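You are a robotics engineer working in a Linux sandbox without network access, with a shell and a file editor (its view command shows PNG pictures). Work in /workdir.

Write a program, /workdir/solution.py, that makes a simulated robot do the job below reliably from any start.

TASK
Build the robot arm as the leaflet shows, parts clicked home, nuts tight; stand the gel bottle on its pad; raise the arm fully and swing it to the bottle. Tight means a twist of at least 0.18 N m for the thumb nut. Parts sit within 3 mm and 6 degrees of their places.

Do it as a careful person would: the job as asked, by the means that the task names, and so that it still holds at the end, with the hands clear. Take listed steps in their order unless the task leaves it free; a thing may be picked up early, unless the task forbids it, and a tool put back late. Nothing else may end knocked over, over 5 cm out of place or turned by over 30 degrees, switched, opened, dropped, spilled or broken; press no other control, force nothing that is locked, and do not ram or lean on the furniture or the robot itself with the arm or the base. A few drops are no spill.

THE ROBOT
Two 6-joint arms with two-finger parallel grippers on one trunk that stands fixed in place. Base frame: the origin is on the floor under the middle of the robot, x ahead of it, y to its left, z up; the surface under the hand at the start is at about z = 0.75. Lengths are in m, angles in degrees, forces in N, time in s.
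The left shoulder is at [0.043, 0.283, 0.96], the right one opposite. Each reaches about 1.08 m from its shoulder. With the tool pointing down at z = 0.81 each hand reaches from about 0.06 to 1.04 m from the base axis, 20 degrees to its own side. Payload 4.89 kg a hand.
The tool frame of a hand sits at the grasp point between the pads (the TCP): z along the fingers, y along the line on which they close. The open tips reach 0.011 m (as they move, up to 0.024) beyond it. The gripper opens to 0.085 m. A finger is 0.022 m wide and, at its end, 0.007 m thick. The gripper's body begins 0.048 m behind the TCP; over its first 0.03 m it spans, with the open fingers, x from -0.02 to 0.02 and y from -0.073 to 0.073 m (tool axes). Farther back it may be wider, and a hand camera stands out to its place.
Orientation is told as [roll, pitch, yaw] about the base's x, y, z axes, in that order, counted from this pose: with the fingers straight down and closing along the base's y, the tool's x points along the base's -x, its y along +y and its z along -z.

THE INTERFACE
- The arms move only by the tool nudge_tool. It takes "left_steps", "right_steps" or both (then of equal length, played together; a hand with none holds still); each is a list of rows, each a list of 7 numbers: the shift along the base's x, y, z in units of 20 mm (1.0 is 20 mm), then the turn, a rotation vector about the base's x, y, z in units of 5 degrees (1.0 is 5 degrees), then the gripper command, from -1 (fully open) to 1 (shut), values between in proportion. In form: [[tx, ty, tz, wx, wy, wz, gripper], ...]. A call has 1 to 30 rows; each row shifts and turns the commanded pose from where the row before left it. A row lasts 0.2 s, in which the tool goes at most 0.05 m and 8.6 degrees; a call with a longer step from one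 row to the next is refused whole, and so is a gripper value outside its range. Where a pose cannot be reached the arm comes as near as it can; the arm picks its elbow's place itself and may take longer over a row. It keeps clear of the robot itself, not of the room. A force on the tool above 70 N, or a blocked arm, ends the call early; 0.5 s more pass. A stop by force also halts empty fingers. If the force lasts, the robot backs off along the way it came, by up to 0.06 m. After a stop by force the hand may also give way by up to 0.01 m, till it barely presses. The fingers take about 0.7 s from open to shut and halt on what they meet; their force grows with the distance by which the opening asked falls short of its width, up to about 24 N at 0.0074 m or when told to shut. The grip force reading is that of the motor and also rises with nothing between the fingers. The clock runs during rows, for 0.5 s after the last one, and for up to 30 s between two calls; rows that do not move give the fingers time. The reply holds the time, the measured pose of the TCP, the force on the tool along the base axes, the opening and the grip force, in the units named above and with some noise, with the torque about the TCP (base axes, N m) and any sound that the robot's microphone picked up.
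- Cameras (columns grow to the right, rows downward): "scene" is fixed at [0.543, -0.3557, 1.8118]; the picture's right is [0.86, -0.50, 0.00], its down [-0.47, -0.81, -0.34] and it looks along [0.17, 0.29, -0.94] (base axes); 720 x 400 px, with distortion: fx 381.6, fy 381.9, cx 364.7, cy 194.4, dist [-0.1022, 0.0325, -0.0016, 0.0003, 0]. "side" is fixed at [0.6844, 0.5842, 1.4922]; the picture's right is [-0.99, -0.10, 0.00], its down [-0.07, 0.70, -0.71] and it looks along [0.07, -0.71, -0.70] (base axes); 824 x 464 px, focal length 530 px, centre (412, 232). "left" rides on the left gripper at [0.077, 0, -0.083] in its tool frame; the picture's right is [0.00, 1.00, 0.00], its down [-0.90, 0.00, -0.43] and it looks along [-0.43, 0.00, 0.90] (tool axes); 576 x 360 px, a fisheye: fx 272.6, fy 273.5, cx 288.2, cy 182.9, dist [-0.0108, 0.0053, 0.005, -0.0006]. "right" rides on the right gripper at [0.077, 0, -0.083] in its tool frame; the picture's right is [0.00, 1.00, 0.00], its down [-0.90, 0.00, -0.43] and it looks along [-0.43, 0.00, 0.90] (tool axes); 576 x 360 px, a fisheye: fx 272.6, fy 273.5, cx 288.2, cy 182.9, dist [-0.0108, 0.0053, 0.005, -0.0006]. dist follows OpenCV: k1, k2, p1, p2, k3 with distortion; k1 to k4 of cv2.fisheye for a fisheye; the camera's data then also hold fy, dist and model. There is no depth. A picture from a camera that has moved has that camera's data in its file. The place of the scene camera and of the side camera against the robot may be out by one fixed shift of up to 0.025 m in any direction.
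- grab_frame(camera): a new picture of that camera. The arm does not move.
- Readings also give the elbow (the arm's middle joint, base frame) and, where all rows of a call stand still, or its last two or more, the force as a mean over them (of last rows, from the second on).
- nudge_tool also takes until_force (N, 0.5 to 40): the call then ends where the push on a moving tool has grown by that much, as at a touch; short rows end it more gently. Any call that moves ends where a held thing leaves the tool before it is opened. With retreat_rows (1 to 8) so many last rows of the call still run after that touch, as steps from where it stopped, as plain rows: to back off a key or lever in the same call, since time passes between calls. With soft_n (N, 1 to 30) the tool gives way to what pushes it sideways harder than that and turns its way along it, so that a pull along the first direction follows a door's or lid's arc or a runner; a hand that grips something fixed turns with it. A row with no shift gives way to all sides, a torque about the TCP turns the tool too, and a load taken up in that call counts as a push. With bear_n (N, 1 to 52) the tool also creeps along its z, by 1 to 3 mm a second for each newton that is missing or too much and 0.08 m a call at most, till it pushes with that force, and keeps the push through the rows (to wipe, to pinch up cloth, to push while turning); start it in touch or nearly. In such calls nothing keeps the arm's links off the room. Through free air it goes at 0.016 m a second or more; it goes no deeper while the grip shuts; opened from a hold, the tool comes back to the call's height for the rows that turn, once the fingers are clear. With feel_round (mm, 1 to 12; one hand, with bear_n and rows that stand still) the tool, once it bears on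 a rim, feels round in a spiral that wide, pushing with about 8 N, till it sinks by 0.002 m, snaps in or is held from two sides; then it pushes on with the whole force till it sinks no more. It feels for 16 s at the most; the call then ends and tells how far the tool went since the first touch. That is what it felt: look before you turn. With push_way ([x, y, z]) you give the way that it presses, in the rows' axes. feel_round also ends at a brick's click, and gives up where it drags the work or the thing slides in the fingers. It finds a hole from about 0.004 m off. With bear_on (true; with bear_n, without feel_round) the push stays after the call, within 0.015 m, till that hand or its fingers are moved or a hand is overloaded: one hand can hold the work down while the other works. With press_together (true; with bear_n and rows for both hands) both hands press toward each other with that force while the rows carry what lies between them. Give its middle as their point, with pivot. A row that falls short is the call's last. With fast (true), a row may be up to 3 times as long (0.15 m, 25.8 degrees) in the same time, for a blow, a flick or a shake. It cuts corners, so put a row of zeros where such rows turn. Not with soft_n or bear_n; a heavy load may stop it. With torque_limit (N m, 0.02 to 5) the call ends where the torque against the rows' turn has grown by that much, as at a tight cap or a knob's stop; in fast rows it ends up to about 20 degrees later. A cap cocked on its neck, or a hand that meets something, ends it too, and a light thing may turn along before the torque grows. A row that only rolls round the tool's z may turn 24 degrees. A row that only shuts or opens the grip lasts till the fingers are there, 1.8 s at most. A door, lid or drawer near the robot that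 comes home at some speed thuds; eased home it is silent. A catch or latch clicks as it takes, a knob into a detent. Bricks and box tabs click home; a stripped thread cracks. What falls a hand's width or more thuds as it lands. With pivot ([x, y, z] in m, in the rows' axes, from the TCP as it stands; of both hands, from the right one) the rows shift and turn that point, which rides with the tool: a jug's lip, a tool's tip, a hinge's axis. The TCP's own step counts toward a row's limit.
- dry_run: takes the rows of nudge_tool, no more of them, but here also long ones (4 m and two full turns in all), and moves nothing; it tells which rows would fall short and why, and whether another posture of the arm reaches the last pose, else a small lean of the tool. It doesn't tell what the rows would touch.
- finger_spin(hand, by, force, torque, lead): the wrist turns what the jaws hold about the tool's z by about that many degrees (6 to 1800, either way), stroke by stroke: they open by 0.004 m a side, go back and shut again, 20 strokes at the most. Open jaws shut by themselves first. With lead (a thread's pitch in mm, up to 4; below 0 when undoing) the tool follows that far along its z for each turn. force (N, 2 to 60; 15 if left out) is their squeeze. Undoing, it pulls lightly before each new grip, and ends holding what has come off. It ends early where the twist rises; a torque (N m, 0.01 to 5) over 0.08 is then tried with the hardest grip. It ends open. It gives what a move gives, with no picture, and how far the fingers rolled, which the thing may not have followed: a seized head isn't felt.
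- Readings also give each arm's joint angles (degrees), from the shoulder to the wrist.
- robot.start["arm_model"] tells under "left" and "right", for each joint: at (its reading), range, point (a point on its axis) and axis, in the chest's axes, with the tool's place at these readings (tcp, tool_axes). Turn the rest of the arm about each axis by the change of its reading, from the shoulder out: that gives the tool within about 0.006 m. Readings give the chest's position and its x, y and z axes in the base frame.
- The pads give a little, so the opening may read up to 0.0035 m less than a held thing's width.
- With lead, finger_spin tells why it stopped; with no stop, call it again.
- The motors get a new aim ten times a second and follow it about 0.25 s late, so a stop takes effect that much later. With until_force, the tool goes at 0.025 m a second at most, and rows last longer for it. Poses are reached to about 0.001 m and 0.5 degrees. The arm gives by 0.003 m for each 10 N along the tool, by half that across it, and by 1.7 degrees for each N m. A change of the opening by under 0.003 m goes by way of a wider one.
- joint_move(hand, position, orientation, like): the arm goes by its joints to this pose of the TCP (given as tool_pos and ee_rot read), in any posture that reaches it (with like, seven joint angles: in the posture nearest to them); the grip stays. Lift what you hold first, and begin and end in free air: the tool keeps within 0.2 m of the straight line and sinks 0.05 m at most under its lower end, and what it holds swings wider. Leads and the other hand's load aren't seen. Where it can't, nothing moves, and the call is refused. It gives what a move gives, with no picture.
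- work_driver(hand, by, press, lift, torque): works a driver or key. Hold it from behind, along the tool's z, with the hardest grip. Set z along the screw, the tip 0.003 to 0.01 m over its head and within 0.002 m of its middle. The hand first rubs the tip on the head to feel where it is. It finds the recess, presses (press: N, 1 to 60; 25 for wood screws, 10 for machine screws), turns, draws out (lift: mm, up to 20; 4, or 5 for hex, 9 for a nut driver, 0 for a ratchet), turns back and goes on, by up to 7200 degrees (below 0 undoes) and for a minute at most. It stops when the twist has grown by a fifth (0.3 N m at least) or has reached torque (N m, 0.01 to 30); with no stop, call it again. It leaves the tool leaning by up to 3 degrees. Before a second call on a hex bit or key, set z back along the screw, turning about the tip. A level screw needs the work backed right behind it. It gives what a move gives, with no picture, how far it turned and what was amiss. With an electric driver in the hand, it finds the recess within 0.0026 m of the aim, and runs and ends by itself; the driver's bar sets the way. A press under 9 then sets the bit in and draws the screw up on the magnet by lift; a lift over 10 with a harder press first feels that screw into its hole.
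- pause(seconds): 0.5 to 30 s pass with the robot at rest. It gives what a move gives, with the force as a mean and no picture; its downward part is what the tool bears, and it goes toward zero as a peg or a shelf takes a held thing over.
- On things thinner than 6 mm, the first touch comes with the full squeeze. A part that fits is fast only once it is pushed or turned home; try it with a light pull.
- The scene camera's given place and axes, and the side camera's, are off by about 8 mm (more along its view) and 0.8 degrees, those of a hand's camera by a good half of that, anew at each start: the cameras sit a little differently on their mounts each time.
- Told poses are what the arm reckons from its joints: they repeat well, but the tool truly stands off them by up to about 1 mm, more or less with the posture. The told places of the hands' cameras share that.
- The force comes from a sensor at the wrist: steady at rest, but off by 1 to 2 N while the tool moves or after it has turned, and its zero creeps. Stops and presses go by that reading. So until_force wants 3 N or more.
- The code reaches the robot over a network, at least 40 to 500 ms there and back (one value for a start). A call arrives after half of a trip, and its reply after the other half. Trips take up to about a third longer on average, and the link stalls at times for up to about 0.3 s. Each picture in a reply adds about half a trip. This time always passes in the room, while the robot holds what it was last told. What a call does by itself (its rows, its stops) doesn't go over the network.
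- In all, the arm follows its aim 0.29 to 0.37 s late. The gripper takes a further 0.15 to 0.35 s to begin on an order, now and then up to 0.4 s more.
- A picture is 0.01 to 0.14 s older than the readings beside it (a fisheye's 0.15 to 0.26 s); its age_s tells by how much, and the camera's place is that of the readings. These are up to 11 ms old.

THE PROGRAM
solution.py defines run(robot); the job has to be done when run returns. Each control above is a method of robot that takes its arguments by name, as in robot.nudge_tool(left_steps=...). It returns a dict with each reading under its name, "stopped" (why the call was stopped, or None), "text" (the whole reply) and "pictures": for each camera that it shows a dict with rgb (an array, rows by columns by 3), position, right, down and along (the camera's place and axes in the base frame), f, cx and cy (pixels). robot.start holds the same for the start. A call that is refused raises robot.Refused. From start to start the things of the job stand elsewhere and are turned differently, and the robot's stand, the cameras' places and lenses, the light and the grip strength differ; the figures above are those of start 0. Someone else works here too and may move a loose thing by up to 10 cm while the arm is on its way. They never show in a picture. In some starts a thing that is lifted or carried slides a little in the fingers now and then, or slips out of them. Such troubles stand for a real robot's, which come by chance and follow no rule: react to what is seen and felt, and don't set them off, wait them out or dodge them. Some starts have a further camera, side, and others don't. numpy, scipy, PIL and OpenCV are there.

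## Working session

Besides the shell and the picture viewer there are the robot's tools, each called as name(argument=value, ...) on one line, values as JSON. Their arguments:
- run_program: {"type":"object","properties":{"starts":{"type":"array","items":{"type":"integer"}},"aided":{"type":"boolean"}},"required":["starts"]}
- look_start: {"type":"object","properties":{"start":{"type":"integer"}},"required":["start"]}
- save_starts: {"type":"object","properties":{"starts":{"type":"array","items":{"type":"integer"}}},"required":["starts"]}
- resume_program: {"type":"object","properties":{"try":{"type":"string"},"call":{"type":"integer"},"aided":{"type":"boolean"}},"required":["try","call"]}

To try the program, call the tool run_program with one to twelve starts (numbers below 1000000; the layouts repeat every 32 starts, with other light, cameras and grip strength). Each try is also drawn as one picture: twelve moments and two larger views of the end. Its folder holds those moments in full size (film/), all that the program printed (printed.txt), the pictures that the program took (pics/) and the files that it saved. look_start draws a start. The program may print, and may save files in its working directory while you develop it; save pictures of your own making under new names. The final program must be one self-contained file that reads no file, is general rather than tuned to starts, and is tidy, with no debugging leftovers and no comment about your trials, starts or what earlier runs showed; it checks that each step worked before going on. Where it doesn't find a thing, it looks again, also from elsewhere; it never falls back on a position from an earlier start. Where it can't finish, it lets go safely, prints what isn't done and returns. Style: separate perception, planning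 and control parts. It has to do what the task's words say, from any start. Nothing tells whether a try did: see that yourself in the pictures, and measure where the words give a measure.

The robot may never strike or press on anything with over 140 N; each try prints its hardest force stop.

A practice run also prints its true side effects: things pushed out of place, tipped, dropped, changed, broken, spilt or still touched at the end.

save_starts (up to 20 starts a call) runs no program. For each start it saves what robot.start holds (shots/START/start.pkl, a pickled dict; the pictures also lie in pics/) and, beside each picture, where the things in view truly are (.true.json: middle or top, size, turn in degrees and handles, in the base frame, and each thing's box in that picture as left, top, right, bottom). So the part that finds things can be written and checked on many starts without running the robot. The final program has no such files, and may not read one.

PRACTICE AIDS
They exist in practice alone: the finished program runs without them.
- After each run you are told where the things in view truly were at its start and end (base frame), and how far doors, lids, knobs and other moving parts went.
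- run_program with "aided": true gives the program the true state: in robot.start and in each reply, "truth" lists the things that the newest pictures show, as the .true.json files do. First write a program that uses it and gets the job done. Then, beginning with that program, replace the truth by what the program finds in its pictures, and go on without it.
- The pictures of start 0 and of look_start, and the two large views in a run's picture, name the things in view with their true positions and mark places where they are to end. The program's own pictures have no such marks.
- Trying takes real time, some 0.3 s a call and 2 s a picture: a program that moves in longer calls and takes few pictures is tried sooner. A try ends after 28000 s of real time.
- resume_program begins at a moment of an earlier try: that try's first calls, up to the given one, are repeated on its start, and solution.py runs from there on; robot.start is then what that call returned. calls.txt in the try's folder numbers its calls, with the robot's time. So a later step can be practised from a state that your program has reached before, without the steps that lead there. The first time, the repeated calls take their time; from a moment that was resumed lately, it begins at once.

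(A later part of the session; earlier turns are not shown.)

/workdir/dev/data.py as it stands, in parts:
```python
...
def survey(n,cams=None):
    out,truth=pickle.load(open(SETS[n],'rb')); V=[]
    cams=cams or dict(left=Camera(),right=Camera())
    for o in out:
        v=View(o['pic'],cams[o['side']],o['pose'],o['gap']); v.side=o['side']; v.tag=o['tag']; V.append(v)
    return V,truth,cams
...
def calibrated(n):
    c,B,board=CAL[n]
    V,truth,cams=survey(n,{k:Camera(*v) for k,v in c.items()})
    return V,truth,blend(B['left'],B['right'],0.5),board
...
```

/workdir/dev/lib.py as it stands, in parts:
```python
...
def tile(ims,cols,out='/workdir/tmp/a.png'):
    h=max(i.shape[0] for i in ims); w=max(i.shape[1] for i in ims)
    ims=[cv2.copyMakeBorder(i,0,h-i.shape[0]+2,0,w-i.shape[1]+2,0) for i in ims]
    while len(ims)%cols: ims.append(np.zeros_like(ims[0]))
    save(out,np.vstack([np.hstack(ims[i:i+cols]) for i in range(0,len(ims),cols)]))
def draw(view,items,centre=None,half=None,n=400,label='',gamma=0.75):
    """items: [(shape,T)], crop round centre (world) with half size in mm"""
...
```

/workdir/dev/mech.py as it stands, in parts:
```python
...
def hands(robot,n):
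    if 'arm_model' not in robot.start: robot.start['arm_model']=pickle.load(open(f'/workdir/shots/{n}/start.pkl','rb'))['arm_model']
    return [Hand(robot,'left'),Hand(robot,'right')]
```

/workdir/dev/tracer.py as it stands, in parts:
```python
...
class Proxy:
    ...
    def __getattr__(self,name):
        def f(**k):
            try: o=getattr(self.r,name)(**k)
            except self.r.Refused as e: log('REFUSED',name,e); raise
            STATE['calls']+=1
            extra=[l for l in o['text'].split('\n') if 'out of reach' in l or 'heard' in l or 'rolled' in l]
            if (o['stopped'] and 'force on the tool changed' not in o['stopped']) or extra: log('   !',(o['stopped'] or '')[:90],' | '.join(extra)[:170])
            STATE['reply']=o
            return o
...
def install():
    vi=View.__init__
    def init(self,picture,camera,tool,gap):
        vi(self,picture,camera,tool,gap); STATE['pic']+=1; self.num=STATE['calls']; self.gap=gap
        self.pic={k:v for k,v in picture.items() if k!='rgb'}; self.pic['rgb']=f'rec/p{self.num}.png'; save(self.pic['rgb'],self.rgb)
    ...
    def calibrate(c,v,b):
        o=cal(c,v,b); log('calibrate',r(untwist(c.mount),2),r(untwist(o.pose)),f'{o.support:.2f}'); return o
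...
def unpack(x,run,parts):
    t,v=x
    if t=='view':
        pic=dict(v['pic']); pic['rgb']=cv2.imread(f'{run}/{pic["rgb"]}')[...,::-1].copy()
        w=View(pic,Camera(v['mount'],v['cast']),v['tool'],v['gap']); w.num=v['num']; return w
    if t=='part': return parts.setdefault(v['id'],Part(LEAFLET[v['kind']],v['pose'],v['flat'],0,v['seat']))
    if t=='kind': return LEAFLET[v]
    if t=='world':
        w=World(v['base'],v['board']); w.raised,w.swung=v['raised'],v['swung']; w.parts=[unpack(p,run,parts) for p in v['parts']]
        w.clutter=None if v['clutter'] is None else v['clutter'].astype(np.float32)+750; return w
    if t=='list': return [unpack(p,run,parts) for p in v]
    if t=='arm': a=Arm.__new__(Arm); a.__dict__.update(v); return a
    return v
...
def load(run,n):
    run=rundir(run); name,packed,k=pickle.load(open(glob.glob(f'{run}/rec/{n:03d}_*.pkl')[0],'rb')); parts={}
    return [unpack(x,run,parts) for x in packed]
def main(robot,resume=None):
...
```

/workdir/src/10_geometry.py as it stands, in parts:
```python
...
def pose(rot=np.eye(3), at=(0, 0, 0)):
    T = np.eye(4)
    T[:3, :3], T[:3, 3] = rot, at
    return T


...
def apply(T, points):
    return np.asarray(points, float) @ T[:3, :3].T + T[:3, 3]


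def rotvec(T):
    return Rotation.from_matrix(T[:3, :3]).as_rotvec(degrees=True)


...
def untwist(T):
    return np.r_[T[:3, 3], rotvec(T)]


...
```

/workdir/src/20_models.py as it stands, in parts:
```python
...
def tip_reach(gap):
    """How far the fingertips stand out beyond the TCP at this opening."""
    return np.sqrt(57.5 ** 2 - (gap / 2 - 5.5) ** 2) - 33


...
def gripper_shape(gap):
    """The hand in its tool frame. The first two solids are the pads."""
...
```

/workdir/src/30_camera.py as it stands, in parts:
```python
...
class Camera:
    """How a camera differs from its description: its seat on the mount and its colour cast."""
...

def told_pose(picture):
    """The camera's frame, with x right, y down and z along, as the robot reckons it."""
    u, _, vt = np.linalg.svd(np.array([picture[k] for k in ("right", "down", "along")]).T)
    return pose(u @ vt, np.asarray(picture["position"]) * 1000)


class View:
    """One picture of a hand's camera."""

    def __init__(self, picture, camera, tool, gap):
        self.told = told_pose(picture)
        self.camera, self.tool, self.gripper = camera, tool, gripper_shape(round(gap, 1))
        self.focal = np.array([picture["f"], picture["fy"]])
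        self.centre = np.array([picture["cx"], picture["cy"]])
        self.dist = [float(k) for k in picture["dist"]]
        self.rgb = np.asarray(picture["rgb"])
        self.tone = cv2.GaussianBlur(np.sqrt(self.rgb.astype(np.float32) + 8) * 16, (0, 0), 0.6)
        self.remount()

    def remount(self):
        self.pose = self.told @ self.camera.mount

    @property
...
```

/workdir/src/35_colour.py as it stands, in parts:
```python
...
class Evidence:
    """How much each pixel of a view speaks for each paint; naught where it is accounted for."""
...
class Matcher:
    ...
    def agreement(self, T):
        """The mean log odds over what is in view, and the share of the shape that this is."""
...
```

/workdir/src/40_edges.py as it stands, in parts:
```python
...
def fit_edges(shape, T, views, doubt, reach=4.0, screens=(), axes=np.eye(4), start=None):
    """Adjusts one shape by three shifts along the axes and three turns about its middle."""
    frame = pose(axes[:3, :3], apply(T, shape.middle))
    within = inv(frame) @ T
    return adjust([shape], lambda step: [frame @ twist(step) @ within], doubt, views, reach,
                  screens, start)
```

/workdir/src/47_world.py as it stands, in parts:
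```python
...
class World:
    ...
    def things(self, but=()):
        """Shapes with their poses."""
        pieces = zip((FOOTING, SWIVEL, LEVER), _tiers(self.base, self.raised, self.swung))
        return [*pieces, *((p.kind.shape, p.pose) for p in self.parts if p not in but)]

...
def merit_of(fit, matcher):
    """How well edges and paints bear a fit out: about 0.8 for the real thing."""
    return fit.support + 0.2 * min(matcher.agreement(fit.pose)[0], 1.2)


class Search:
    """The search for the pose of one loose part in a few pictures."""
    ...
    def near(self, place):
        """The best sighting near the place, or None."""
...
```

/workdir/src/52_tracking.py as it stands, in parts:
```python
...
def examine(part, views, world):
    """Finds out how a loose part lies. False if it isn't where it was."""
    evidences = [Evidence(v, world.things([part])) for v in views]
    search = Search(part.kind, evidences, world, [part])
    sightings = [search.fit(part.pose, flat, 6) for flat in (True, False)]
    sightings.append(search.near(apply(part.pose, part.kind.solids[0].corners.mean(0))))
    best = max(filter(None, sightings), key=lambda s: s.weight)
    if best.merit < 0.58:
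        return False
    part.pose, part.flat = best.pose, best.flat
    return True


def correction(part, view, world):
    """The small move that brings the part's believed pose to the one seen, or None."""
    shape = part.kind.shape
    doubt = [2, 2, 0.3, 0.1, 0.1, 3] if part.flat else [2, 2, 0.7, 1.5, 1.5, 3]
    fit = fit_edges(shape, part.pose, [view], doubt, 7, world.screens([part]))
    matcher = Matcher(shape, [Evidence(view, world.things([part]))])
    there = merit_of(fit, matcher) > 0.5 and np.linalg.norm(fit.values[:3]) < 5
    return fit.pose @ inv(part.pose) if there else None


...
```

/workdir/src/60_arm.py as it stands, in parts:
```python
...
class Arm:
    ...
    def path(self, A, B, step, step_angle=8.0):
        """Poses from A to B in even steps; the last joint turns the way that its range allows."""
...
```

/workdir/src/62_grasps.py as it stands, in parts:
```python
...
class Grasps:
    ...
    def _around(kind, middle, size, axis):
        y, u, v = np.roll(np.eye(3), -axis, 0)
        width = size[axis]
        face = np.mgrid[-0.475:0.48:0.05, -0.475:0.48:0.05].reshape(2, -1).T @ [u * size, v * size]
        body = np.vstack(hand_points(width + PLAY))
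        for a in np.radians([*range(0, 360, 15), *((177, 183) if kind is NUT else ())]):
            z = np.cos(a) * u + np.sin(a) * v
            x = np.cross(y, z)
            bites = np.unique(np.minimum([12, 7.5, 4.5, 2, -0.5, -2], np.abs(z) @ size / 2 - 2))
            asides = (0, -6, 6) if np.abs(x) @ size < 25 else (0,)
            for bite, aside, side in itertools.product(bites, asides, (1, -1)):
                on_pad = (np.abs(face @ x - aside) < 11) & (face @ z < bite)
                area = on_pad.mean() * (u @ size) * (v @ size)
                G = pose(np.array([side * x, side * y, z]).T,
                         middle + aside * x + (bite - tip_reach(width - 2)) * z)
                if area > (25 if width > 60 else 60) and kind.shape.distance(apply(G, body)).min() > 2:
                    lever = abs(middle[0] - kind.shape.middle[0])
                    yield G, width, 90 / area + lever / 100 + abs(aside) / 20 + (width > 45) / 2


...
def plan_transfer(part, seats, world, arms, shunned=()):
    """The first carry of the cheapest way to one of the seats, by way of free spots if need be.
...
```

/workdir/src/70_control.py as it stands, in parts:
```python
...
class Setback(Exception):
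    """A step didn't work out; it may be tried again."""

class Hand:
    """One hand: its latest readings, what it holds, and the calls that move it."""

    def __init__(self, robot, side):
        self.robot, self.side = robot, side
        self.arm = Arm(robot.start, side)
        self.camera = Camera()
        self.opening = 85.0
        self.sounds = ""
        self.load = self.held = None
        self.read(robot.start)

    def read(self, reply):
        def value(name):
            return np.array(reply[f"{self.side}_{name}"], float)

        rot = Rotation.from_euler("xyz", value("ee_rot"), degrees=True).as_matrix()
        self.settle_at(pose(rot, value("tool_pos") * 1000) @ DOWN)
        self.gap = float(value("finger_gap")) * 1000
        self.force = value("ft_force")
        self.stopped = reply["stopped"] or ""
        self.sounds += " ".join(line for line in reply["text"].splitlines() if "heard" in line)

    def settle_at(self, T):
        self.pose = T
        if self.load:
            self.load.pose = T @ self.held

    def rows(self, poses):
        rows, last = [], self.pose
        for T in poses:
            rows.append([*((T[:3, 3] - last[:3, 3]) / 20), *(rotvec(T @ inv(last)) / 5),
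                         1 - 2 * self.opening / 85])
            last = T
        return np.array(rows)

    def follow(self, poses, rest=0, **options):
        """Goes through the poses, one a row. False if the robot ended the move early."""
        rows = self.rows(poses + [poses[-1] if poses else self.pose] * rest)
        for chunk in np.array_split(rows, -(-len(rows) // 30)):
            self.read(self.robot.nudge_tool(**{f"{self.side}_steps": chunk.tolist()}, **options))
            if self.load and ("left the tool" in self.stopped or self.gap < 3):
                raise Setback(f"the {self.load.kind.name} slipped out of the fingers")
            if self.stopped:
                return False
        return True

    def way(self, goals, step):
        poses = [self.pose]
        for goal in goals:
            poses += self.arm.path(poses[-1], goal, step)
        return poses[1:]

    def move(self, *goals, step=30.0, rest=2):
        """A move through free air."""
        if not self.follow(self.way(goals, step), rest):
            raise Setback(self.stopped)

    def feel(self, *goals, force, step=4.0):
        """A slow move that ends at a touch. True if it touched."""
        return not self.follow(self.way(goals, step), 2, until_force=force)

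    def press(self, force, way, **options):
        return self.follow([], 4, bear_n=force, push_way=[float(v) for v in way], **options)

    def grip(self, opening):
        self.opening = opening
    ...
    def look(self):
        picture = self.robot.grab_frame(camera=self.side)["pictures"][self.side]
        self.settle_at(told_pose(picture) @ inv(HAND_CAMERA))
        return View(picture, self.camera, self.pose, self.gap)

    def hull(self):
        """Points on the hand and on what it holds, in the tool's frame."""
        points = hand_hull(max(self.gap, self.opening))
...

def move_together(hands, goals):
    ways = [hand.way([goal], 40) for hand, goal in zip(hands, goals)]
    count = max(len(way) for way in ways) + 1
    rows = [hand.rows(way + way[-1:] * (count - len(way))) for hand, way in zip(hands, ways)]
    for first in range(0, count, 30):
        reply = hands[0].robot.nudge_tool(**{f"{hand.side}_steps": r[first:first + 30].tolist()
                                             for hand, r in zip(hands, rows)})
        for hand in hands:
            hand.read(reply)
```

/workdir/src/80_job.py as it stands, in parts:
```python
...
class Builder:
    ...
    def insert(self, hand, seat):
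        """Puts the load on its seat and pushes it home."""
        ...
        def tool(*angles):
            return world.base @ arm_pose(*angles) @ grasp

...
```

```bash
cd /workdir && OMP_NUM_THREADS=1 python - <<'EOF'
import sys; sys.path.insert(0,'/workdir/dev')
from data import *
for n in (7,28):
    V,tr,c=survey(n)
    for s in('left','right'):
        d=np.array([untwist(inv(v.tool)@v.told@inv(HAND_CAMERA)) for v in V if v.side==s]); print(n,s); print(np.round(d[:,:3].T,2))
        d=np.array([(v.told@inv(HAND_CAMERA)-v.tool)[:3,3] for v in V if v.side==s]); print(np.round(d[:,:3].T,2))
EOF
```

```text
7 left
[[ 0.16  0.19  0.19  0.22  0.31  0.17  0.35  0.   -0.19]
 [-0.33 -0.69 -0.5  -0.75  0.46 -0.52  0.09 -0.82 -0.46]
 [-0.14 -0.34 -0.14 -0.47 -0.79 -0.04 -0.15 -0.15 -0.29]]
[[-0.16 -0.18 -0.19 -0.23 -0.31 -0.16 -0.15 -0.06 -0.45]
 [-0.33 -0.69 -0.5  -0.75  0.46 -0.52 -0.35 -0.82 -0.13]
 [ 0.14  0.34  0.14  0.47  0.79  0.04  0.1   0.13  0.34]]
7 right
[[ 0.01 -0.19  0.01  0.   -0.51 -0.06 -0.62 -0.23  0.12]
 [ 0.54  0.25  0.26  0.49  0.84  0.42 -0.41  0.37 -0.  ]
 [-0.31 -0.07 -0.11 -0.29 -0.14 -0.38  0.02 -0.18 -0.38]]
[[-0.01  0.19 -0.01 -0.    0.51  0.06  0.51  0.14 -0.02]
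 [ 0.54  0.25  0.26  0.49  0.84  0.42  0.54  0.37  0.23]
 [ 0.31  0.07  0.11  0.29  0.14  0.38  0.07  0.26  0.32]]
28 left
[[-0.82 -0.68 -0.35 -0.39 -0.62 -1.08 -0.1  -0.71 -0.25]
 [ 0.8  -0.17 -0.15  0.11  0.84  0.23 -0.58  0.49  0.6 ]
 [-0.53 -0.31 -0.55 -1.   -0.41  0.03 -0.16 -0.09 -0.57]]
[[ 0.82  0.68  0.35  0.39  0.62  1.08  0.58  0.61  0.6 ]
 [ 0.8  -0.17 -0.15  0.12  0.84  0.23 -0.02  0.49 -0.01]
 [ 0.53  0.31  0.55  1.    0.41 -0.03  0.17  0.37  0.61]]
28 right
[[ 0.27  0.6   0.7   0.57  0.42  0.62  0.66  0.27 -0.44]
 [-0.7  -0.51 -0.03  0.04 -0.36 -0.75  0.65 -0.35 -0.52]
 [-0.52 -0.7  -0.52 -0.74 -0.26 -0.41 -0.39 -0.24 -0.  ]]
[[-0.27 -0.6  -0.69 -0.57 -0.42 -0.62 -0.76 -0.35 -0.48]
 [-0.7  -0.51 -0.03  0.04 -0.36 -0.75 -0.59 -0.35 -0.47]
 [ 0.52  0.69  0.52  0.75  0.26  0.41  0.29  0.11  0.15]]
```

```bash
cd /workdir && cat > tmp/chain.py <<'EOF'
import sys; sys.path.insert(0,'/workdir/dev')
from data import *
for n in (7,28,0,2,13,21):
    s=str(n)
    for opt in 'AB':
        V,tr,base,board=calibrated(n); out=[]
        for v in V:
            if opt=='A': v.tool=v.told@inv(HAND_CAMERA)
            else: v.told=v.tool@HAND_CAMERA
            v.remount()
        for sd in('left','right'):
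            vs=[v for v in V if v.side==sd]; f=calibrate(vs[0].camera,vs,base)
            per=np.array([fit_edges(BASE,f.pose,[v],[2,2,2,.02,.02,.02],3).values[:3] for v in vs[3:]])
            s+=f' | {opt}{sd[0]} {f.support:.3f} {np.round(untwist(inv(base)@f.pose)[:3],1)} sd{np.round(per.std(0),2)}'
    print(s,flush=True)
EOF
OMP_NUM_THREADS=1 python tmp/chain.py
```

```text
7 | Al 0.567 [ 0.1 -0.1  0.2] sd[0.39 0.53 0.58] | Ar 0.601 [-0.1  0.1  0.3] sd[0.11 0.3  0.12] | Bl 0.575 [-0.3  0.1  0.2] sd[0.37 0.4  0.28] | Br 0.608 [ 0.4 -0.2 -0.2] sd[0.08 0.16 0.22]
28 | Al 0.544 [-0.3  0.6  0.1] sd[0.12 0.18 0.2 ] | Ar 0.680 [ 0.3 -0.5  0.1] sd[0.04 0.12 0.14] | Bl 0.544 [-0.2 -0.2 -0. ] sd[0.18 0.2  0.15] | Br 0.670 [-0.2 -0.2  0.1] sd[0.28 0.2  0.22]
0 | Al 0.597 [-0.1 -0.5  0.3] sd[0.19 0.23 0.32] | Ar 0.621 [0.  0.4 0.3] sd[0.21 0.33 0.4 ] | Bl 0.591 [ 0.7 -0.5  0.3] sd[0.19 0.4  0.42] | Br 0.623 [ 0.3 -0.3 -0.2] sd[0.2  0.23 0.35]
2 | Al 0.608 [-0.6  0.4 -0.8] sd[0.21 0.18 0.17] | Ar 0.614 [ 0.6 -0.4  0.8] sd[0.16 0.19 0.15] | Bl 0.595 [-0.6 -0.1 -0.1] sd[0.13 0.33 0.2 ] | Br 0.602 [-0.7 -0.2  0.8] sd[0.33 0.15 0.19]
13 | Al 0.524 [-0.4  0.7 -0. ] sd[0.15 0.31 0.17] | Ar 0.639 [ 0.4 -0.7  0.4] sd[0.08 0.13 0.16] | Bl 0.524 [ 0.1  0.  -0.2] sd[0.19 0.3  0.24] | Br 0.627 [ 0.  -0.1 -0.4] sd[0.21 0.24 0.34]
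21 | Al 0.532 [0.6 0.5 1. ] sd[0.41 0.28 0.41] | Ar 0.554 [-0.6 -0.5 -0.9] sd[0.24 0.43 0.55] | Bl 0.527 [0.  0.6 1.3] sd[0.43 0.34 0.29] | Br 0.574 [-0.7  0.6 -0.6] sd[0.24 0.39 0.25]
```

```bash
cd /workdir && python - <<'EOF'
p='src/30_camera.py'; s=open(p).read()
s=s.replace('''def told_pose(picture):
    """The camera's frame, with x right, y down and z along, as the robot reckons it."""
    u, _, vt = np.linalg.svd(np.array([picture[k] for k in ("right", "down", "along")]).T)
    return pose(u @ vt, np.asarray(picture["position"]) * 1000)


class View:
    """One picture of a hand's camera."""

    def __init__(self, picture, camera, tool, gap):
        self.told = told_pose(picture)
        self.camera, self.tool, self.gripper = camera, tool, gripper_shape(round(gap, 1))
''','''class View:
    """One picture of a hand's camera, whose frame has x right, y down and z along."""

    def __init__(self, picture, camera, gap):
        u, _, vt = np.linalg.svd(np.array([picture[k] for k in ("right", "down", "along")]).T)
        self.told = pose(u @ vt, np.asarray(picture["position"]) * 1000)
        self.tool = self.told @ inv(HAND_CAMERA)
        self.camera, self.gripper = camera, gripper_shape(round(gap, 1))
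''')
open(p,'w').write(s)
p='src/70_control.py'; s=open(p).read()
a=s.index('class Hand:'); b=s.index('    def move(self')
s=s[:a]+'''class Hand:
    """One hand: its latest readings, what it holds, and the calls that move it.

    The pose is kept in step with the hand's camera, and moves count from the last aim.
    """

    def __init__(self, robot, side):
        self.robot, self.side = robot, side
        self.arm = Arm(robot.start, side)
        self.camera = Camera()
        self.opening = 85.0
        self.sounds = ""
        self.bias = np.zeros(3)
        self.load = self.held = None
        self.read(robot.start)

    def read(self, reply, aim=None):
        def value(name):
            return np.array(reply[f"{self.side}_{name}"], float)

        rot = Rotation.from_euler("xyz", value("ee_rot"), degrees=True).as_matrix()
        self.arrive(pose(rot, value("tool_pos") * 1000 + self.bias) @ DOWN)
        self.gap = float(value("finger_gap")) * 1000
        self.force = value("ft_force")
        self.stopped = reply["stopped"] or ""
        self.sounds += " ".join(line for line in reply["text"].splitlines() if "heard" in line)
        if aim is not None and not self.stopped and "out of reach" not in reply["text"]:
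            self.aim = aim

    def arrive(self, T):
        self.pose = self.aim = T
        if self.load:
            self.load.pose = T @ self.held

    def rows(self, poses):
        return [[*((B[:3, 3] - A[:3, 3]) / 20), *(rotvec(B @ inv(A)) / 5), 1 - 2 * self.opening / 85]
                for A, B in zip([self.aim, *poses], poses)]

    def follow(self, poses, rest=0, **options):
        """Goes through the poses, one a row. False if the robot ended the move early."""
        poses = poses + [poses[-1] if poses else self.aim] * rest
        for first in range(0, len(poses), 30):
            some = poses[first:first + 30]
            rows = np.array(self.rows(some)).tolist()
            self.read(self.robot.nudge_tool(**{f"{self.side}_steps": rows}, **options),
                      None if "bear_n" in options else some[-1])
            if self.load and ("left the tool" in self.stopped or self.gap < 3):
                raise Setback(f"the {self.load.kind.name} slipped out of the fingers")
            if self.stopped:
                return False
        return True

    def way(self, goals, step):
        poses = [self.aim]
        for goal in goals:
            poses += self.arm.path(poses[-1], goal, step)
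        return poses[1:]

'''+s[b:]
s=s.replace('''        picture = self.robot.grab_frame(camera=self.side)["pictures"][self.side]
        self.settle_at(told_pose(picture) @ inv(HAND_CAMERA))
        return View(picture, self.camera, self.pose, self.gap)
''','''        picture = self.robot.grab_frame(camera=self.side)["pictures"][self.side]
        view = View(picture, self.camera, self.gap)
        self.bias = self.bias + (view.tool - self.pose)[:3, 3]
        self.arrive(view.tool)
        return view
''')
a=s.index('def move_together')
s=s[:a]+'''def move_together(hands, goals):
    ways = [hand.way([goal], 40) for hand, goal in zip(hands, goals)]
    count = max(len(way) for way in ways) + 2
    rows = [np.array(h.rows(way + way[-1:] * (count - len(way)))) for h, way in zip(hands, ways)]
    for first in range(0, count, 30):
        reply = hands[0].robot.nudge_tool(**{f"{hand.side}_steps": r[first:first + 30].tolist()
                                             for hand, r in zip(hands, rows)})
        for hand in hands:
            hand.read(reply)
'''
open(p,'w').write(s)
p='dev/tracer.py'; s=open(p).read()
s=s.replace("def init(self,picture,camera,tool,gap):\n        vi(self,picture,camera,tool,gap)","def init(self,picture,camera,gap):\n        vi(self,picture,camera,gap)").replace("v['cast']),v['tool'],v['gap'])","v['cast']),v['gap'])")
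open(p,'w').write(s)
p='dev/data.py'; s=open(p).read()
s=s.replace("o['pose'],o['gap']","o['gap']")
open(p,'w').write(s)
EOF
```

```text
(no output)
```

run_program(starts=[7])

```text
start 7: the program crashed; ended at 55 s after 32 calls; force stops 0; side effects: none; picture: runs/018_start7/film.png
truly, at the start (base frame, m): arm base middle [0.772, -0.202, 0.796], turned -90.0 degrees; teal forearm middle [0.618, -0.269, 0.777], turned -90.0 degrees; hand gel bottle middle [0.719, -0.572, 0.794], turned -56.0 degrees; blue cell middle [0.627, -0.105, 0.769], turned -39.0 degrees; blue cell middle [0.756, 0.145, 0.769], turned -61.0 degrees; battery cover middle [0.874, 0.141, 0.773], turned 1.0 degrees; orange shoulder motor middle [0.672, 0.148, 0.797], turned -17.0 degrees; brass counterweight middle [0.665, 0.005, 0.769], turned 56.0 degrees; thumb nut middle [0.612, 0.238, 0.757], turned -153.0 degrees; thumb nut middle [0.695, 0.065, 0.767], turned 176.0 degrees; cream wrist motor middle [0.739, 0.071, 0.779], turned 120.0 degrees; orange gripper block middle [0.773, 0.246, 0.76], turned -114.0 degrees; jaw middle [0.551, -0.121, 0.756], turned -99.0 degrees; jaw middle [0.576, 0.011, 0.766], turned 103.0 degrees; rechargeable battery middle [0.837, 0.229, 0.778], turned 95.0 degrees; rechargeable battery middle [0.837, 0.265, 0.778], turned 58.0 degrees
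truly, at the end (base frame, m): arm base middle [0.772, -0.202, 0.796], turned -90.0 degrees; teal forearm middle [0.618, -0.269, 0.777], turned -90.0 degrees; hand gel bottle middle [0.719, -0.572, 0.794], turned -56.0 degrees; blue cell middle [0.627, -0.105, 0.769], turned -39.0 degrees; blue cell middle [0.756, 0.145, 0.769], turned -61.0 degrees; battery cover middle [0.874, 0.141, 0.773], turned 1.0 degrees; orange shoulder motor middle [0.672, 0.148, 0.797], turned -17.0 degrees; brass counterweight middle [0.665, 0.005, 0.769], turned 56.0 degrees; thumb nut middle [0.612, 0.238, 0.757], turned -153.0 degrees; thumb nut middle [0.695, 0.065, 0.767], turned 176.0 degrees; cream wrist motor middle [0.739, 0.071, 0.779], turned 120.0 degrees; orange gripper block middle [0.773, 0.246, 0.76], turned -114.0 degrees; jaw middle [0.551, -0.121, 0.756], turned -99.0 degrees; jaw middle [0.576, 0.011, 0.766], turned 103.0 degrees; upper arm middle [0.809, -0.136, 0.82], turned to -0.0 degrees (shut 0.0, open 25.0); arm turntable middle [0.809, -0.103, 0.784], turned to 0.0 degrees (shut 0.0, open 24.0)
truly, parts that move: blue press top turns from 0 (shut) to 20 (open) degrees: 0 at the start, 0 to 0 on the way, 0 at the end; upper arm turns from 0 (shut) to 25 (open) degrees: -0 at the start, -0 to -0 on the way, -0 at the end; arm turntable turns from 0 (shut) to 24 (open) degrees: 0 at the start, 0 to 0 on the way, 0 at the end
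Traceback (most recent call last):
  File "solution.py", line 3, in run
    def run(robot): tracer.main(robot)
                    ~~~~~~~~~~~^^^^^^^
  File "/workdir/dev/tracer.py", line 114, in main
    try: lib.run(Proxy(robot))
         ~~~~~~~^^^^^^^^^^^^^^
  File "/workdir/src/80_job.py", line 247, in run
    while steps and builder.persist(*steps[0][1:]):
                    ~~~~~~~~~~~~~~~^^^^^^^^^^^^^^^
  File "/workdir/src/80_job.py", line 27, in persist
    if step():
       ~~~~^^
  File "/workdir/dev/tracer.py", line 67, in g
    if before: before(self,*a,**k)
               ~~~~~~^^^^^^^^^^^^^
  File "/workdir/dev/tracer.py", line 79, in <lambda>
    method(Builder,'fit',before=lambda b,k:(log(f'=== {k.name} t={time.time()-T0:.0f} clock={STATE["reply"]["clock"]:.0f}'),snapshot(b)))
                                                                                             ~~~~~~~~~~~~~~^^^^^^^^^
KeyError: 'clock'
```

```bash
cd /workdir && sed -i "s/            STATE\['reply'\]=o/            if 'clock' in o: STATE['reply']=o/" dev/tracer.py && grep -n "STATE\['reply'\]=o" dev/tracer.py; cat runs/018*/log.txt | head
```

```text
43:            if 'clock' in o: STATE['reply']=o
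 25 calibrate [6.71 -0.13 -1.95 -0.01 -0.13 -0.08] [771.5 -202.4 760.   0.   0.  -90.2] 0.58
 32 calibrate [4.07 -1.48 -0.49 0.46 -0.21 0.09] [771.4 -202.3 759.7  -0.1  -0.1 -90.4] 0.60
 32 #1 find_parts missing []  25s
 32 Traceback (most recent call last):
  File "/workdir/dev/tracer.py", line 114, in main
    try: lib.run(Proxy(robot))
         ~~~~~~~^^^^^^^^^^^^^^
  File "/workdir/src/80_job.py", line 247, in run
    while steps and builder.persist(*steps[0][1:]):
                    ~~~~~~~~~~~~~~~^^^^^^^^^^^^^^^
```

run_program(starts=[7])

```text
start 7: the program ran to its end; ended at 980 s after 359 calls; force stops 0; side effects: none; picture: runs/019_start7/film.png
truly, at the start (base frame, m): arm base middle [0.772, -0.202, 0.796], turned -90.0 degrees; teal forearm middle [0.618, -0.269, 0.777], turned -90.0 degrees; hand gel bottle middle [0.719, -0.572, 0.794], turned -56.0 degrees; blue cell middle [0.627, -0.105, 0.769], turned -39.0 degrees; blue cell middle [0.756, 0.145, 0.769], turned -61.0 degrees; battery cover middle [0.874, 0.141, 0.773], turned 1.0 degrees; orange shoulder motor middle [0.672, 0.148, 0.797], turned -17.0 degrees; brass counterweight middle [0.665, 0.005, 0.769], turned 56.0 degrees; thumb nut middle [0.612, 0.238, 0.757], turned -153.0 degrees; thumb nut middle [0.695, 0.065, 0.767], turned 176.0 degrees; cream wrist motor middle [0.739, 0.071, 0.779], turned 120.0 degrees; orange gripper block middle [0.773, 0.246, 0.76], turned -114.0 degrees; jaw middle [0.551, -0.121, 0.756], turned -99.0 degrees; jaw middle [0.576, 0.011, 0.766], turned 103.0 degrees; rechargeable battery middle [0.837, 0.229, 0.778], turned 95.0 degrees; rechargeable battery middle [0.837, 0.265, 0.778], turned 58.0 degrees
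truly, at the end (base frame, m): arm base middle [0.772, -0.202, 0.796], turned -90.0 degrees; teal forearm middle [0.618, -0.269, 0.777], turned -90.0 degrees; hand gel bottle middle [0.719, -0.572, 0.794], turned -56.0 degrees; blue cell middle [0.707, -0.159, 0.785], turned -90.0 degrees; blue cell middle [0.707, -0.085, 0.786], turned -90.0 degrees; battery cover middle [0.707, -0.122, 0.786], turned -90.0 degrees; orange shoulder motor middle [0.672, 0.148, 0.797], turned -17.0 degrees; brass counterweight middle [0.809, -0.062, 0.837], turned 90.0 degrees; thumb nut middle [0.612, 0.238, 0.757], turned -153.0 degrees; thumb nut middle [0.695, 0.065, 0.767], turned 176.0 degrees; cream wrist motor middle [0.739, 0.071, 0.779], turned 120.0 degrees; orange gripper block middle [0.773, 0.246, 0.76], turned -114.0 degrees; jaw middle [0.551, -0.121, 0.756], turned -99.0 degrees; jaw middle [0.576, 0.011, 0.766], turned 103.0 degrees; blue press top middle [0.719, -0.572, 0.85], turned to 0.0 degrees (shut 0.0, open 20.0); gel bottle cap middle [0.719, -0.572, 0.836], turned -56.0 degrees
truly, parts that move: blue press top turns from 0 (shut) to 20 (open) degrees: 0 at the start, 0 to 0 on the way, 0 at the end; upper arm turns from 0 (shut) to 25 (open) degrees: -0 at the start, -0 to 0.2 on the way, 0.2 at the end; arm turntable turns from 0 (shut) to 24 (open) degrees: 0 at the start, 0 to 0.2 on the way, 0.2 at the end
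43 Setback: the cell slipped out of the fingers
82 Setback: the fingers shut to 0 mm on the cell
149 Setback: the shoulder motor isn't where it was
165 Setback: the shoulder motor isn't where it was
181 Setback: the shoulder motor isn't where it was
197 Setback: the shoulder motor isn't where it was
213 Setback: the shoulder motor isn't where it was
229 Setback: the shoulder motor isn't where it was
245 Setback: the shoulder motor isn't where it was
261 Setback: the shoulder motor isn't where it was
277 Setback: the shoulder motor isn't where it was
293 Setback: the shoulder motor isn't where it was
309 Setback: the shoulder motor isn't where it was
325 Setback: the shoulder motor isn't where it was
341 Setback: the shoulder motor isn't where it was
357 Setback: the shoulder motor isn't where it was
359 Not done: fit a shoulder motor; lay the upper arm on its post; fit a forearm; fit a thumb nut; fit a thumb nut; fit a gripper block; fit a wrist motor; fit a jaw; fit a jaw; fit a gel bottle; raise and swing the arm
```

```bash
cd /workdir; cut -c1-200 runs/019*/log.txt | head -110
```

```text
 25 calibrate [6.54 -0.38 -2.03 -0.08 -0.11 -0.07] [771.5 -202.2 760.1  0.1  -0.  -90.2] 0.57
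 32 calibrate [3.88 -1.43 -0.69 0.45 -0.21 0.05] [771.5 -202.4 760.  -0.1  -0.1 -90.4] 0.60
 32 #1 find_parts missing []  14s
 32 === cell t=73 clock=51
 32 #2 plan_transfer left w18 lean 0/0 cost 0.8 slack 176/100 seat [-117. -65.  16.] 
 32 #3 plan_transfer right w18 lean 0/0 cost 0.8 slack 276/224 seat [-43. -65. 16.] 
 36 #4 examine True cell [627. -104. 769.] yaw -39 tilt 0 flat moved 0.6 merit 0.98 
 36 #5 plan_transfer right w18 lean 0/0 cost 0.8 slack 276/224 seat [-43. -65. 16.] 
 38 #6 correction [-0.1 -0.  0. -0.  0.  0.1] 
 40    feel False [0.4 0.3 -0.  0.2 -0.1 -0.3] F [-0.1 -0.1 0.5]
 41    grip 18.1
 43    ! stopped in row 10 (right hand): the held thing left the tool; the commanded pose is now th 
 43 SAY Setback: the cell slipped out of the fingers
 45 === cell t=103 clock=97
 45 #7 plan_transfer right w18 lean 0/0 cost 1.0 slack 26/193 seat [-117. -65.  16.] 
 49 #8 examine True cell [755. 145. 769.] yaw -61 tilt 0 flat moved 0.3 merit 1.00 
 49 #9 plan_transfer right w18 lean 0/0 cost 1.0 slack 26/193 seat [-117. -65.  16.] 
 51 #10 correction [-0.2 -0.1 0. -0. -0. -0. ] 
 53    feel False [0.3 -0.4 -0.2 -0.2 0.2 0.2] F [0.4 0. -0.5]
 54    grip 18.1
 57 #11 fit_held [-0.1 0.4 -0.3 0.  0.6 0. ] support 0.64 
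 57 #12 track_base True [-0.5 -0.5 -0.1 0. ] joints -0.1 -0.3 
 57 #13 sight_seat [0. 0. 0. 0. 0. 0.] 
 58    above [-0.3 0.3 13.5 0.2 -0.3 -0.1]
 59    feel True [0.3 0.  7.6 0.2 -0.3 -0.1] F [1.3 -0.3 -2.4]
 60    !  heard: snap
 60    press 8  [0.3 0.2 1.8 0.2 -0.4 -0.1] F [1.2 -2.5 3.5]
 64 #14 track_base True [-0.1 -0.4 0.1 -0.2] joints -0.4 -0.9 
 64 #15 misfit 2.4 
 64 === cell t=132 clock=134
 72 #16 track_base True [0.6 0.8 -0.1 0.2] joints -0.0 -0.0 
 72 #17 find_parts missing [] cell [651. -132. 769.] yaw -76 tilt 0 flat 1.01 
 72 #18 plan_transfer right w18 lean 0/0 cost 2.0 slack 267/224 seat [-43. -65. 16.] 
 76 #19 examine True cell [651. -132. 769.] yaw -76 tilt 0 moved 0.6 merit 1.01 
 76 #20 plan_transfer right w18 lean 0/0 cost 2.9 slack 266/223 seat [-43. -65. 16.] 
 79 #21 correction [-0.6 -0.3 0.2 -0.6 -0.3 0.1] 
 81    feel False [-0.2 0.  0.5 0.3 0.  0.3] F [0.5 0. -0.5]
 82    grip 0.0
 82 SAY Setback: the fingers shut to 0 mm on the cell
 84 === cell t=169 clock=185
 84 #22 plan_transfer right w18 lean 1/0 cost 2.3 slack 267/224 seat [-43. -65. 16.] 
 88 #23 examine True cell [647. -133. 769.] yaw -75 tilt 0 moved 3.3 merit 1.01 
 88 #24 plan_transfer right w18 lean 0/0 cost 2.0 slack 270/224 seat [-43. -65. 16.] 
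 90 #25 correction [-0.2 0.5 0.3 -0.2 0.1 0.2] 
 92    feel False [-0.3 0.2 -0.4 -0.4 -0.1 -0.3] F [-0.2 0.1 -0.4]
 93    grip 17.7
 96 #26 fit_held [-0.8 0.3 0.1 0.  0.3 -0. ] support 0.63 
 96 #27 track_base True [-0.  0.7 0.4 -0. ] joints -0.4 -0.2 
 96 #28 sight_seat [0. 0. 0. 0. 0. 0.] 
 97    above [0.1 -0.3 11.4 -0.1 -0.1 0.3]
 98    feel True [0.2 0.6 7.2 -0.1 -0.1 0.3] F [-0.2 0.5 -2.9]
 99    press 8  [-0.  0.5 1.9 -0.1 -0.3 0.3] F [1.1 2. 3. ]
100    !  heard: snap
100    press 11  [-0.  0.6 0.1 -0. -0.2 0.3] F [-3.1 -0.8 9.6]
104 #29 track_base True [0.3 -0.3 -0. -0.1] joints -0.4 -0.1 
104 #30 misfit 0.6 
104 === battery cover t=201 clock=222
104 #31 plan_transfer left w32 lean 0/0 cost 0.6 slack 62/77 seat [-80. -65. 12.] 
110 #32 examine True battery cover [874. 141. 773.] yaw 2 tilt 0 flat moved 0.5 merit 0.80 
110 #33 plan_transfer left w32 lean 0/0 cost 0.6 slack 63/77 seat [-80. -65. 12.] 
112 #34 correction [-0.2 -0.1 0.3 -0. -0. -0.1] 
114    feel False [0.2 0.1 0.3 0.2 -0.2 0.1] F [0.3 -0.1 -0.1]
115    grip 32.5
118 #35 fit_held [0.1 0.4 -0.1 0.  0.7 0.1] support 0.50 
118 #36 track_base True [-1. -0.2 0.  0.2] joints 0.3 0.1 
118 #37 sight_seat [0. 0. 0. 0. 0. 0.] 
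119    above [0.2 0.2 31.1 0.4 -0.1 -0.1]
120    ! stopped in row 11 (left hand): the force on the tool changed by as much as was asked; the  heard: snap
120    feel True [0.1 -0.7 2.5 0.3 -0. -0.1] F [0.2 -1.4 -0.2]
124 #38 track_base True [0.5 0.6 0.5 0. ] joints 0.1 0.2 
124 #39 misfit 1.2 
124 === counterweight t=238 clock=270
124 #40 plan_transfer right w30 lean 0/0 cost 0.5 slack 184/81 seat [-142.  37.  68.] 
130 #41 examine True counterweight [666.  5. 769.] yaw 55 tilt 0 flat moved 0.8 merit 0.84 
130 #42 plan_transfer right w30 lean 0/0 cost 0.5 slack 184/81 seat [-142.  37.  68.] 
132 #43 correction [-0.3 0.7 -0.  0. -0.  0.9] 
134    feel False [0.5 0.7 0.6 0. -0.5 0. ] F [0.3 -0.4 0.6]
135    grip 30.0
138 #44 fit_held [0.2 0.4 1.5 0. 0.4 0. ] support 0.64 
138 #45 track_base True [-0. -1.1 -0.4 -0.1] joints 0.4 0.1 
138 #46 sight_seat [0. 0. 0. 0. 0. 0.] 
139    above [0.2 -0.3 16.4 -0.2 0.1 0.3]
140    feel True [0.3 0.1 7. -0.2 0.1 0.3] F [0.  0.7 -2.1]
141    !  heard: snap
141    press 8  [-0.1 0.5 -0.7 -0.1 -0.1 0.2] F [-4.3 -0.9 8.5]
145 #47 track_base True [0.2 0. -0.3 -0. ] joints 1.1 0.2 
145 #48 misfit 0.9 
145 === shoulder motor t=273 clock=320
145 #49 plan_transfer right w36 lean 0/0 cost 0.6 slack 87/69 seat [-100.  78.  22.] 
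149 #50 examine False shoulder motor [672. 148. 798.] yaw 163 tilt 0 flat moved 0.0 merit 0.79 
149 SAY Setback: the shoulder motor isn't where it was
150 === shoulder motor t=283 clock=332
159 #51 track_base True [0.4 0.6 0.4 0.2] joints 0.3 0.5 
159 #52 find_parts missing [] shoulder motor [672. 148. 797.] yaw 163 tilt 0 flat 0.73 
159 #53 plan_transfer right w36 lean 0/0 cost 0.6 slack 87/69 seat [-100.  78.  22.] 
165 #54 examine False shoulder motor [672. 148. 797.] yaw 163 tilt 0 flat moved 0.0 merit 0.73 
165 SAY Setback: the shoulder motor isn't where it was
166 === shoulder motor t=316 clock=381
175 #55 track_base True [-0.3 -0.1 0.2 0. ] joints 0.1 0.6 
175 #56 find_parts missing [] shoulder motor [672. 148. 797.] yaw 163 tilt 0 flat 0.72 
175 #57 plan_transfer right w36 lean 0/0 cost 0.6 slack 87/69 seat [-100.  78.  22.] 
181 #58 examine False shoulder motor [672. 148. 797.] yaw 163 tilt 0 flat moved 0.0 merit 0.72 
181 SAY Setback: the shoulder motor isn't where it was
182 === shoulder motor t=350 clock=430
191 #59 track_base True [0.1 0. -0.1 -0. ] joints 0.1 0.5 
191 #60 find_parts missing [] shoulder motor [672. 148. 797.] yaw 163 tilt 0 flat 0.74 
191 #61 plan_transfer right w36 lean 0/0 cost 0.6 slack 87/69 seat [-100.  78.  22.] 
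197 #62 examine False shoulder motor [672. 148. 797.] yaw 163 tilt 0 flat moved 0.0 merit 0.74 
197 SAY Setback: the shoulder motor isn't where it was
198 === shoulder motor t=380 clock=481
```

```bash
cd /workdir && cat > tmp/ex.py <<'EOF'
import sys; sys.path.insert(0,'/workdir/dev')
from tracer import *
run=sys.argv[1]; ims=[]
for n in map(int,sys.argv[2:]):
    part,views,world=load(run,n)[:3]
    if not isinstance(views,list): views=[views]
    ev=[Evidence(v, world.things([part])) for v in views]; s=Search(part.kind,ev,world,[part])
    ss=[s.fit(part.pose,f,6) for f in (True,False)]+[s.near(apply(part.pose, part.kind.solids[0].corners.mean(0)))]
    for x in filter(None,ss): print(n,x.flat,f'w {x.weight:.1f} merit {x.merit:.2f} paint {s.matcher.agreement(x.pose)[0]:.2f}',r(untwist(inv(part.pose)@x.pose)))
    best=max(filter(None,ss),key=lambda x:x.weight)
    ims+=[draw(v,[(part.kind.shape,best.pose)],part.middle,part.kind.shape.radius*1.25+8,360,f'#{n}') for v in views]
tile(ims,4)
EOF
OMP_NUM_THREADS=1 python tmp/ex.py 019 50 19 21 25; OMP_NUM_THREADS=1 python - <<'EOF'
import sys; sys.path.insert(0,'/workdir/dev')
from tracer import *
for n in (20,24):
    a=load('019',n); t=plan_transfer(*a); T=t.start@t.grasp
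    print(r(untwist(t.grasp@inv(DOWN))), r(T[:3,3]), T[2,3]-tip_reach(16))
EOF
```

```text
50 True w 154.9 merit 0.55 paint 0.27 [-0.4 0.2 -0.5 -0. -0.  0.5]
50 False w 144.5 merit 0.55 paint 0.21 [-0.4 -0.4 -0.6 -0.6 0.  0.6]
19 True w 219.5 merit 0.94 paint 1.14 [0.1 0.1 0.4 -0. -0. -0.2]
19 False w 210.3 merit 0.96 paint 1.15 [0.1 0.2 0.6 -0. -0.1 -0.2]
19 False w 236.0 merit 0.97 paint 1.15 [0.1 0.2 0.6 -0. -0.2 -0.2]
21 True w 108.3 merit 0.89 paint 1.31 [-0.4 -0.6 -0.6 0.  0.1 0.3]
21 False w 113.5 merit 0.94 paint 1.34 [1.1 -0.7 1.2 0. -1.3 0.1]
21 False w 117.4 merit 0.95 paint 1.26 [2.5 -0.8 3. -0. -2.5 -0. ]
25 True w 108.4 merit 0.89 paint 1.26 [-0. -0.1 -0.2 -0. -0.1 0.1]
25 False w 109.7 merit 0.95 paint 1.25 [-1.3 -0.  1.4 -0.  0.4 0.3]
25 False w 123.6 merit 0.94 paint 1.25 [-0.8 -0.  0.8 -0. -0.  0.2]
[-0.   0.  35.4  0.  -0. -180. ] [651. -132.  795.9] 771.4506072667879
[-0.  0. 31.4 0. -0.  0. ] [647.3 -133.2 791.7] 767.2996722309474
```

View /workdir/tmp/a.png

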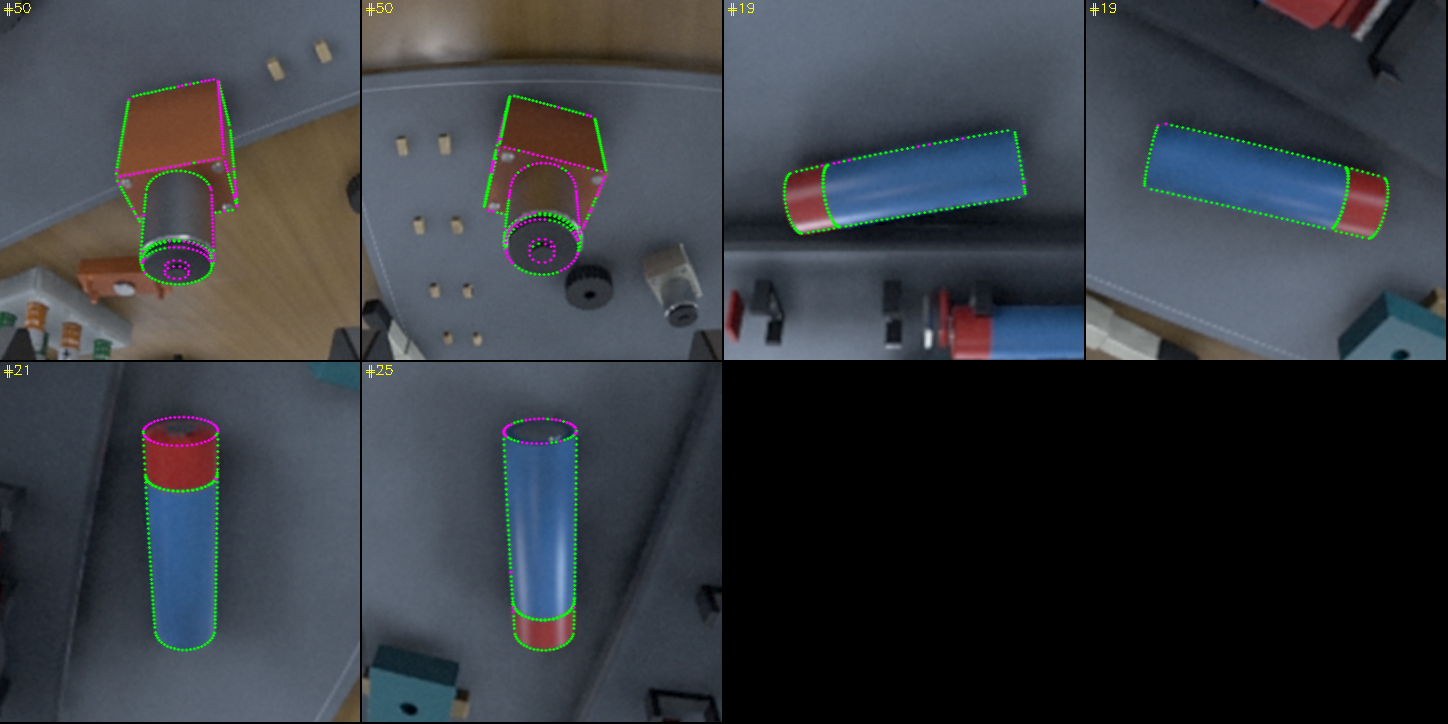

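```bash
cd /workdir && python - <<'EOF'
p='src/62_grasps.py'; s=open(p).read()
s=s.replace('''            asides = (0, -6, 6) if np.abs(x) @ size < 25 else (0,)
''','''            if kind is CELL and axis == 1 or kind is NUT and abs(z[2]) < 0.9:
                bites = bites[bites >= 2]
            asides = (0, -6, 6) if np.abs(x) @ size < 25 else (0,)
''')
open(p,'w').write(s)
p='src/52_tracking.py'; s=open(p).read()
s=s.replace('''    if best.merit < 0.58:
        return False
    part.pose, part.flat = best.pose, best.flat
''','''    part.merit = best.merit
    if best.merit < 0.45:
        return False
    part.pose, part.flat = best.pose, best.flat
''').replace("merit_of(fit, matcher) > 0.5 and","merit_of(fit, matcher) > 0.38 and")
open(p,'w').write(s)
EOF
cat > solution.py <<'EOF'
import sys; sys.path.insert(0,'/workdir/dev')
import tracer
def run(robot): tracer.main(robot,('019',145))
EOF
sed -n 143,146p runs/019*/calls.txt
```

```text
143 317.6 s nudge_tool
144 319.8 s nudge_tool
145 319.9 s grab_frame
146 323.8 s nudge_tool
```

resume_program(try="019_start7", call=144)

```text
start 7: the program ran to its end; ended at 1743 s after 450 calls; force stops 0; side effects: none; picture: runs/020_start7/film.png
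truly, at the start (base frame, m): arm base middle [0.772, -0.202, 0.796], turned -90.0 degrees; teal forearm middle [0.618, -0.269, 0.777], turned -90.0 degrees; hand gel bottle middle [0.719, -0.572, 0.794], turned -56.0 degrees; blue cell middle [0.627, -0.105, 0.769], turned -39.0 degrees; blue cell middle [0.756, 0.145, 0.769], turned -61.0 degrees; battery cover middle [0.874, 0.141, 0.773], turned 1.0 degrees; orange shoulder motor middle [0.672, 0.148, 0.797], turned -17.0 degrees; brass counterweight middle [0.665, 0.005, 0.769], turned 56.0 degrees; thumb nut middle [0.612, 0.238, 0.757], turned -153.0 degrees; thumb nut middle [0.695, 0.065, 0.767], turned 176.0 degrees; cream wrist motor middle [0.739, 0.071, 0.779], turned 120.0 degrees; orange gripper block middle [0.773, 0.246, 0.76], turned -114.0 degrees; jaw middle [0.551, -0.121, 0.756], turned -99.0 degrees; jaw middle [0.576, 0.011, 0.766], turned 103.0 degrees; rechargeable battery middle [0.837, 0.229, 0.778], turned 95.0 degrees; rechargeable battery middle [0.837, 0.265, 0.778], turned 58.0 degrees
truly, at the end (base frame, m): arm base middle [0.772, -0.202, 0.796], turned -90.0 degrees; teal forearm middle [0.808, -0.225, 0.838], turned -90.0 degrees; hand gel bottle middle [0.719, -0.572, 0.794], turned -56.0 degrees; blue cell middle [0.707, -0.159, 0.785], turned -90.0 degrees; blue cell middle [0.707, -0.085, 0.786], turned -90.0 degrees; battery cover middle [0.707, -0.122, 0.786], turned -90.0 degrees; orange shoulder motor middle [0.849, -0.103, 0.82], turned -91.0 degrees; brass counterweight middle [0.81, -0.061, 0.837], turned 89.0 degrees; thumb nut middle [0.807, -0.21, 0.847], turned 153.0 degrees; thumb nut middle [0.808, -0.158, 0.847], turned 156.0 degrees; cream wrist motor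 middle [0.808, -0.25, 0.859], turned -91.0 degrees; orange gripper block middle [0.808, -0.292, 0.851], turned -90.0 degrees; jaw middle [0.785, -0.313, 0.86], turned -90.0 degrees; jaw middle [0.83, -0.313, 0.86], turned -90.0 degrees; blue press top middle [0.719, -0.572, 0.85], turned to 0.0 degrees (shut 0.0, open 20.0); gel bottle cap middle [0.719, -0.572, 0.836], turned -56.0 degrees
truly, parts that move: blue press top turns from 0 (shut) to 20 (open) degrees: 0 at the start, 0 to 0 on the way, 0 at the end; upper arm turns from 0 (shut) to 25 (open) degrees: -0 at the start, -0 to 0.4 on the way, -0 at the end; arm turntable turns from 0 (shut) to 24 (open) degrees: 0 at the start, 0 to 1 on the way, 0.9 at the end
157 Setback: the shoulder motor doesn't sit in the fingers as it should
173 Setback: the shoulder motor slipped out of the fingers
312 Setback: the wrist motor doesn't sit in the fingers as it should
392 Setback: the gel bottle isn't where it was
405 Setback: the gel bottle isn't where it was
418 Setback: the gel bottle isn't where it was
431 Setback: the gel bottle isn't where it was
444 Setback: the gel bottle isn't where it was
489 Setback: the gel bottle isn't where it was
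502 Setback: the gel bottle isn't where it was
515 Setback: the gel bottle isn't where it was
528 Setback: the gel bottle isn't where it was
541 Setback: the gel bottle isn't where it was
554 Setback: the gel bottle isn't where it was
567 Setback: the gel bottle isn't where it was
580 Setback: the gel bottle isn't where it was
593 Setback: the gel bottle isn't where it was
595 Not done: fit a gel bottle; raise and swing the arm
```

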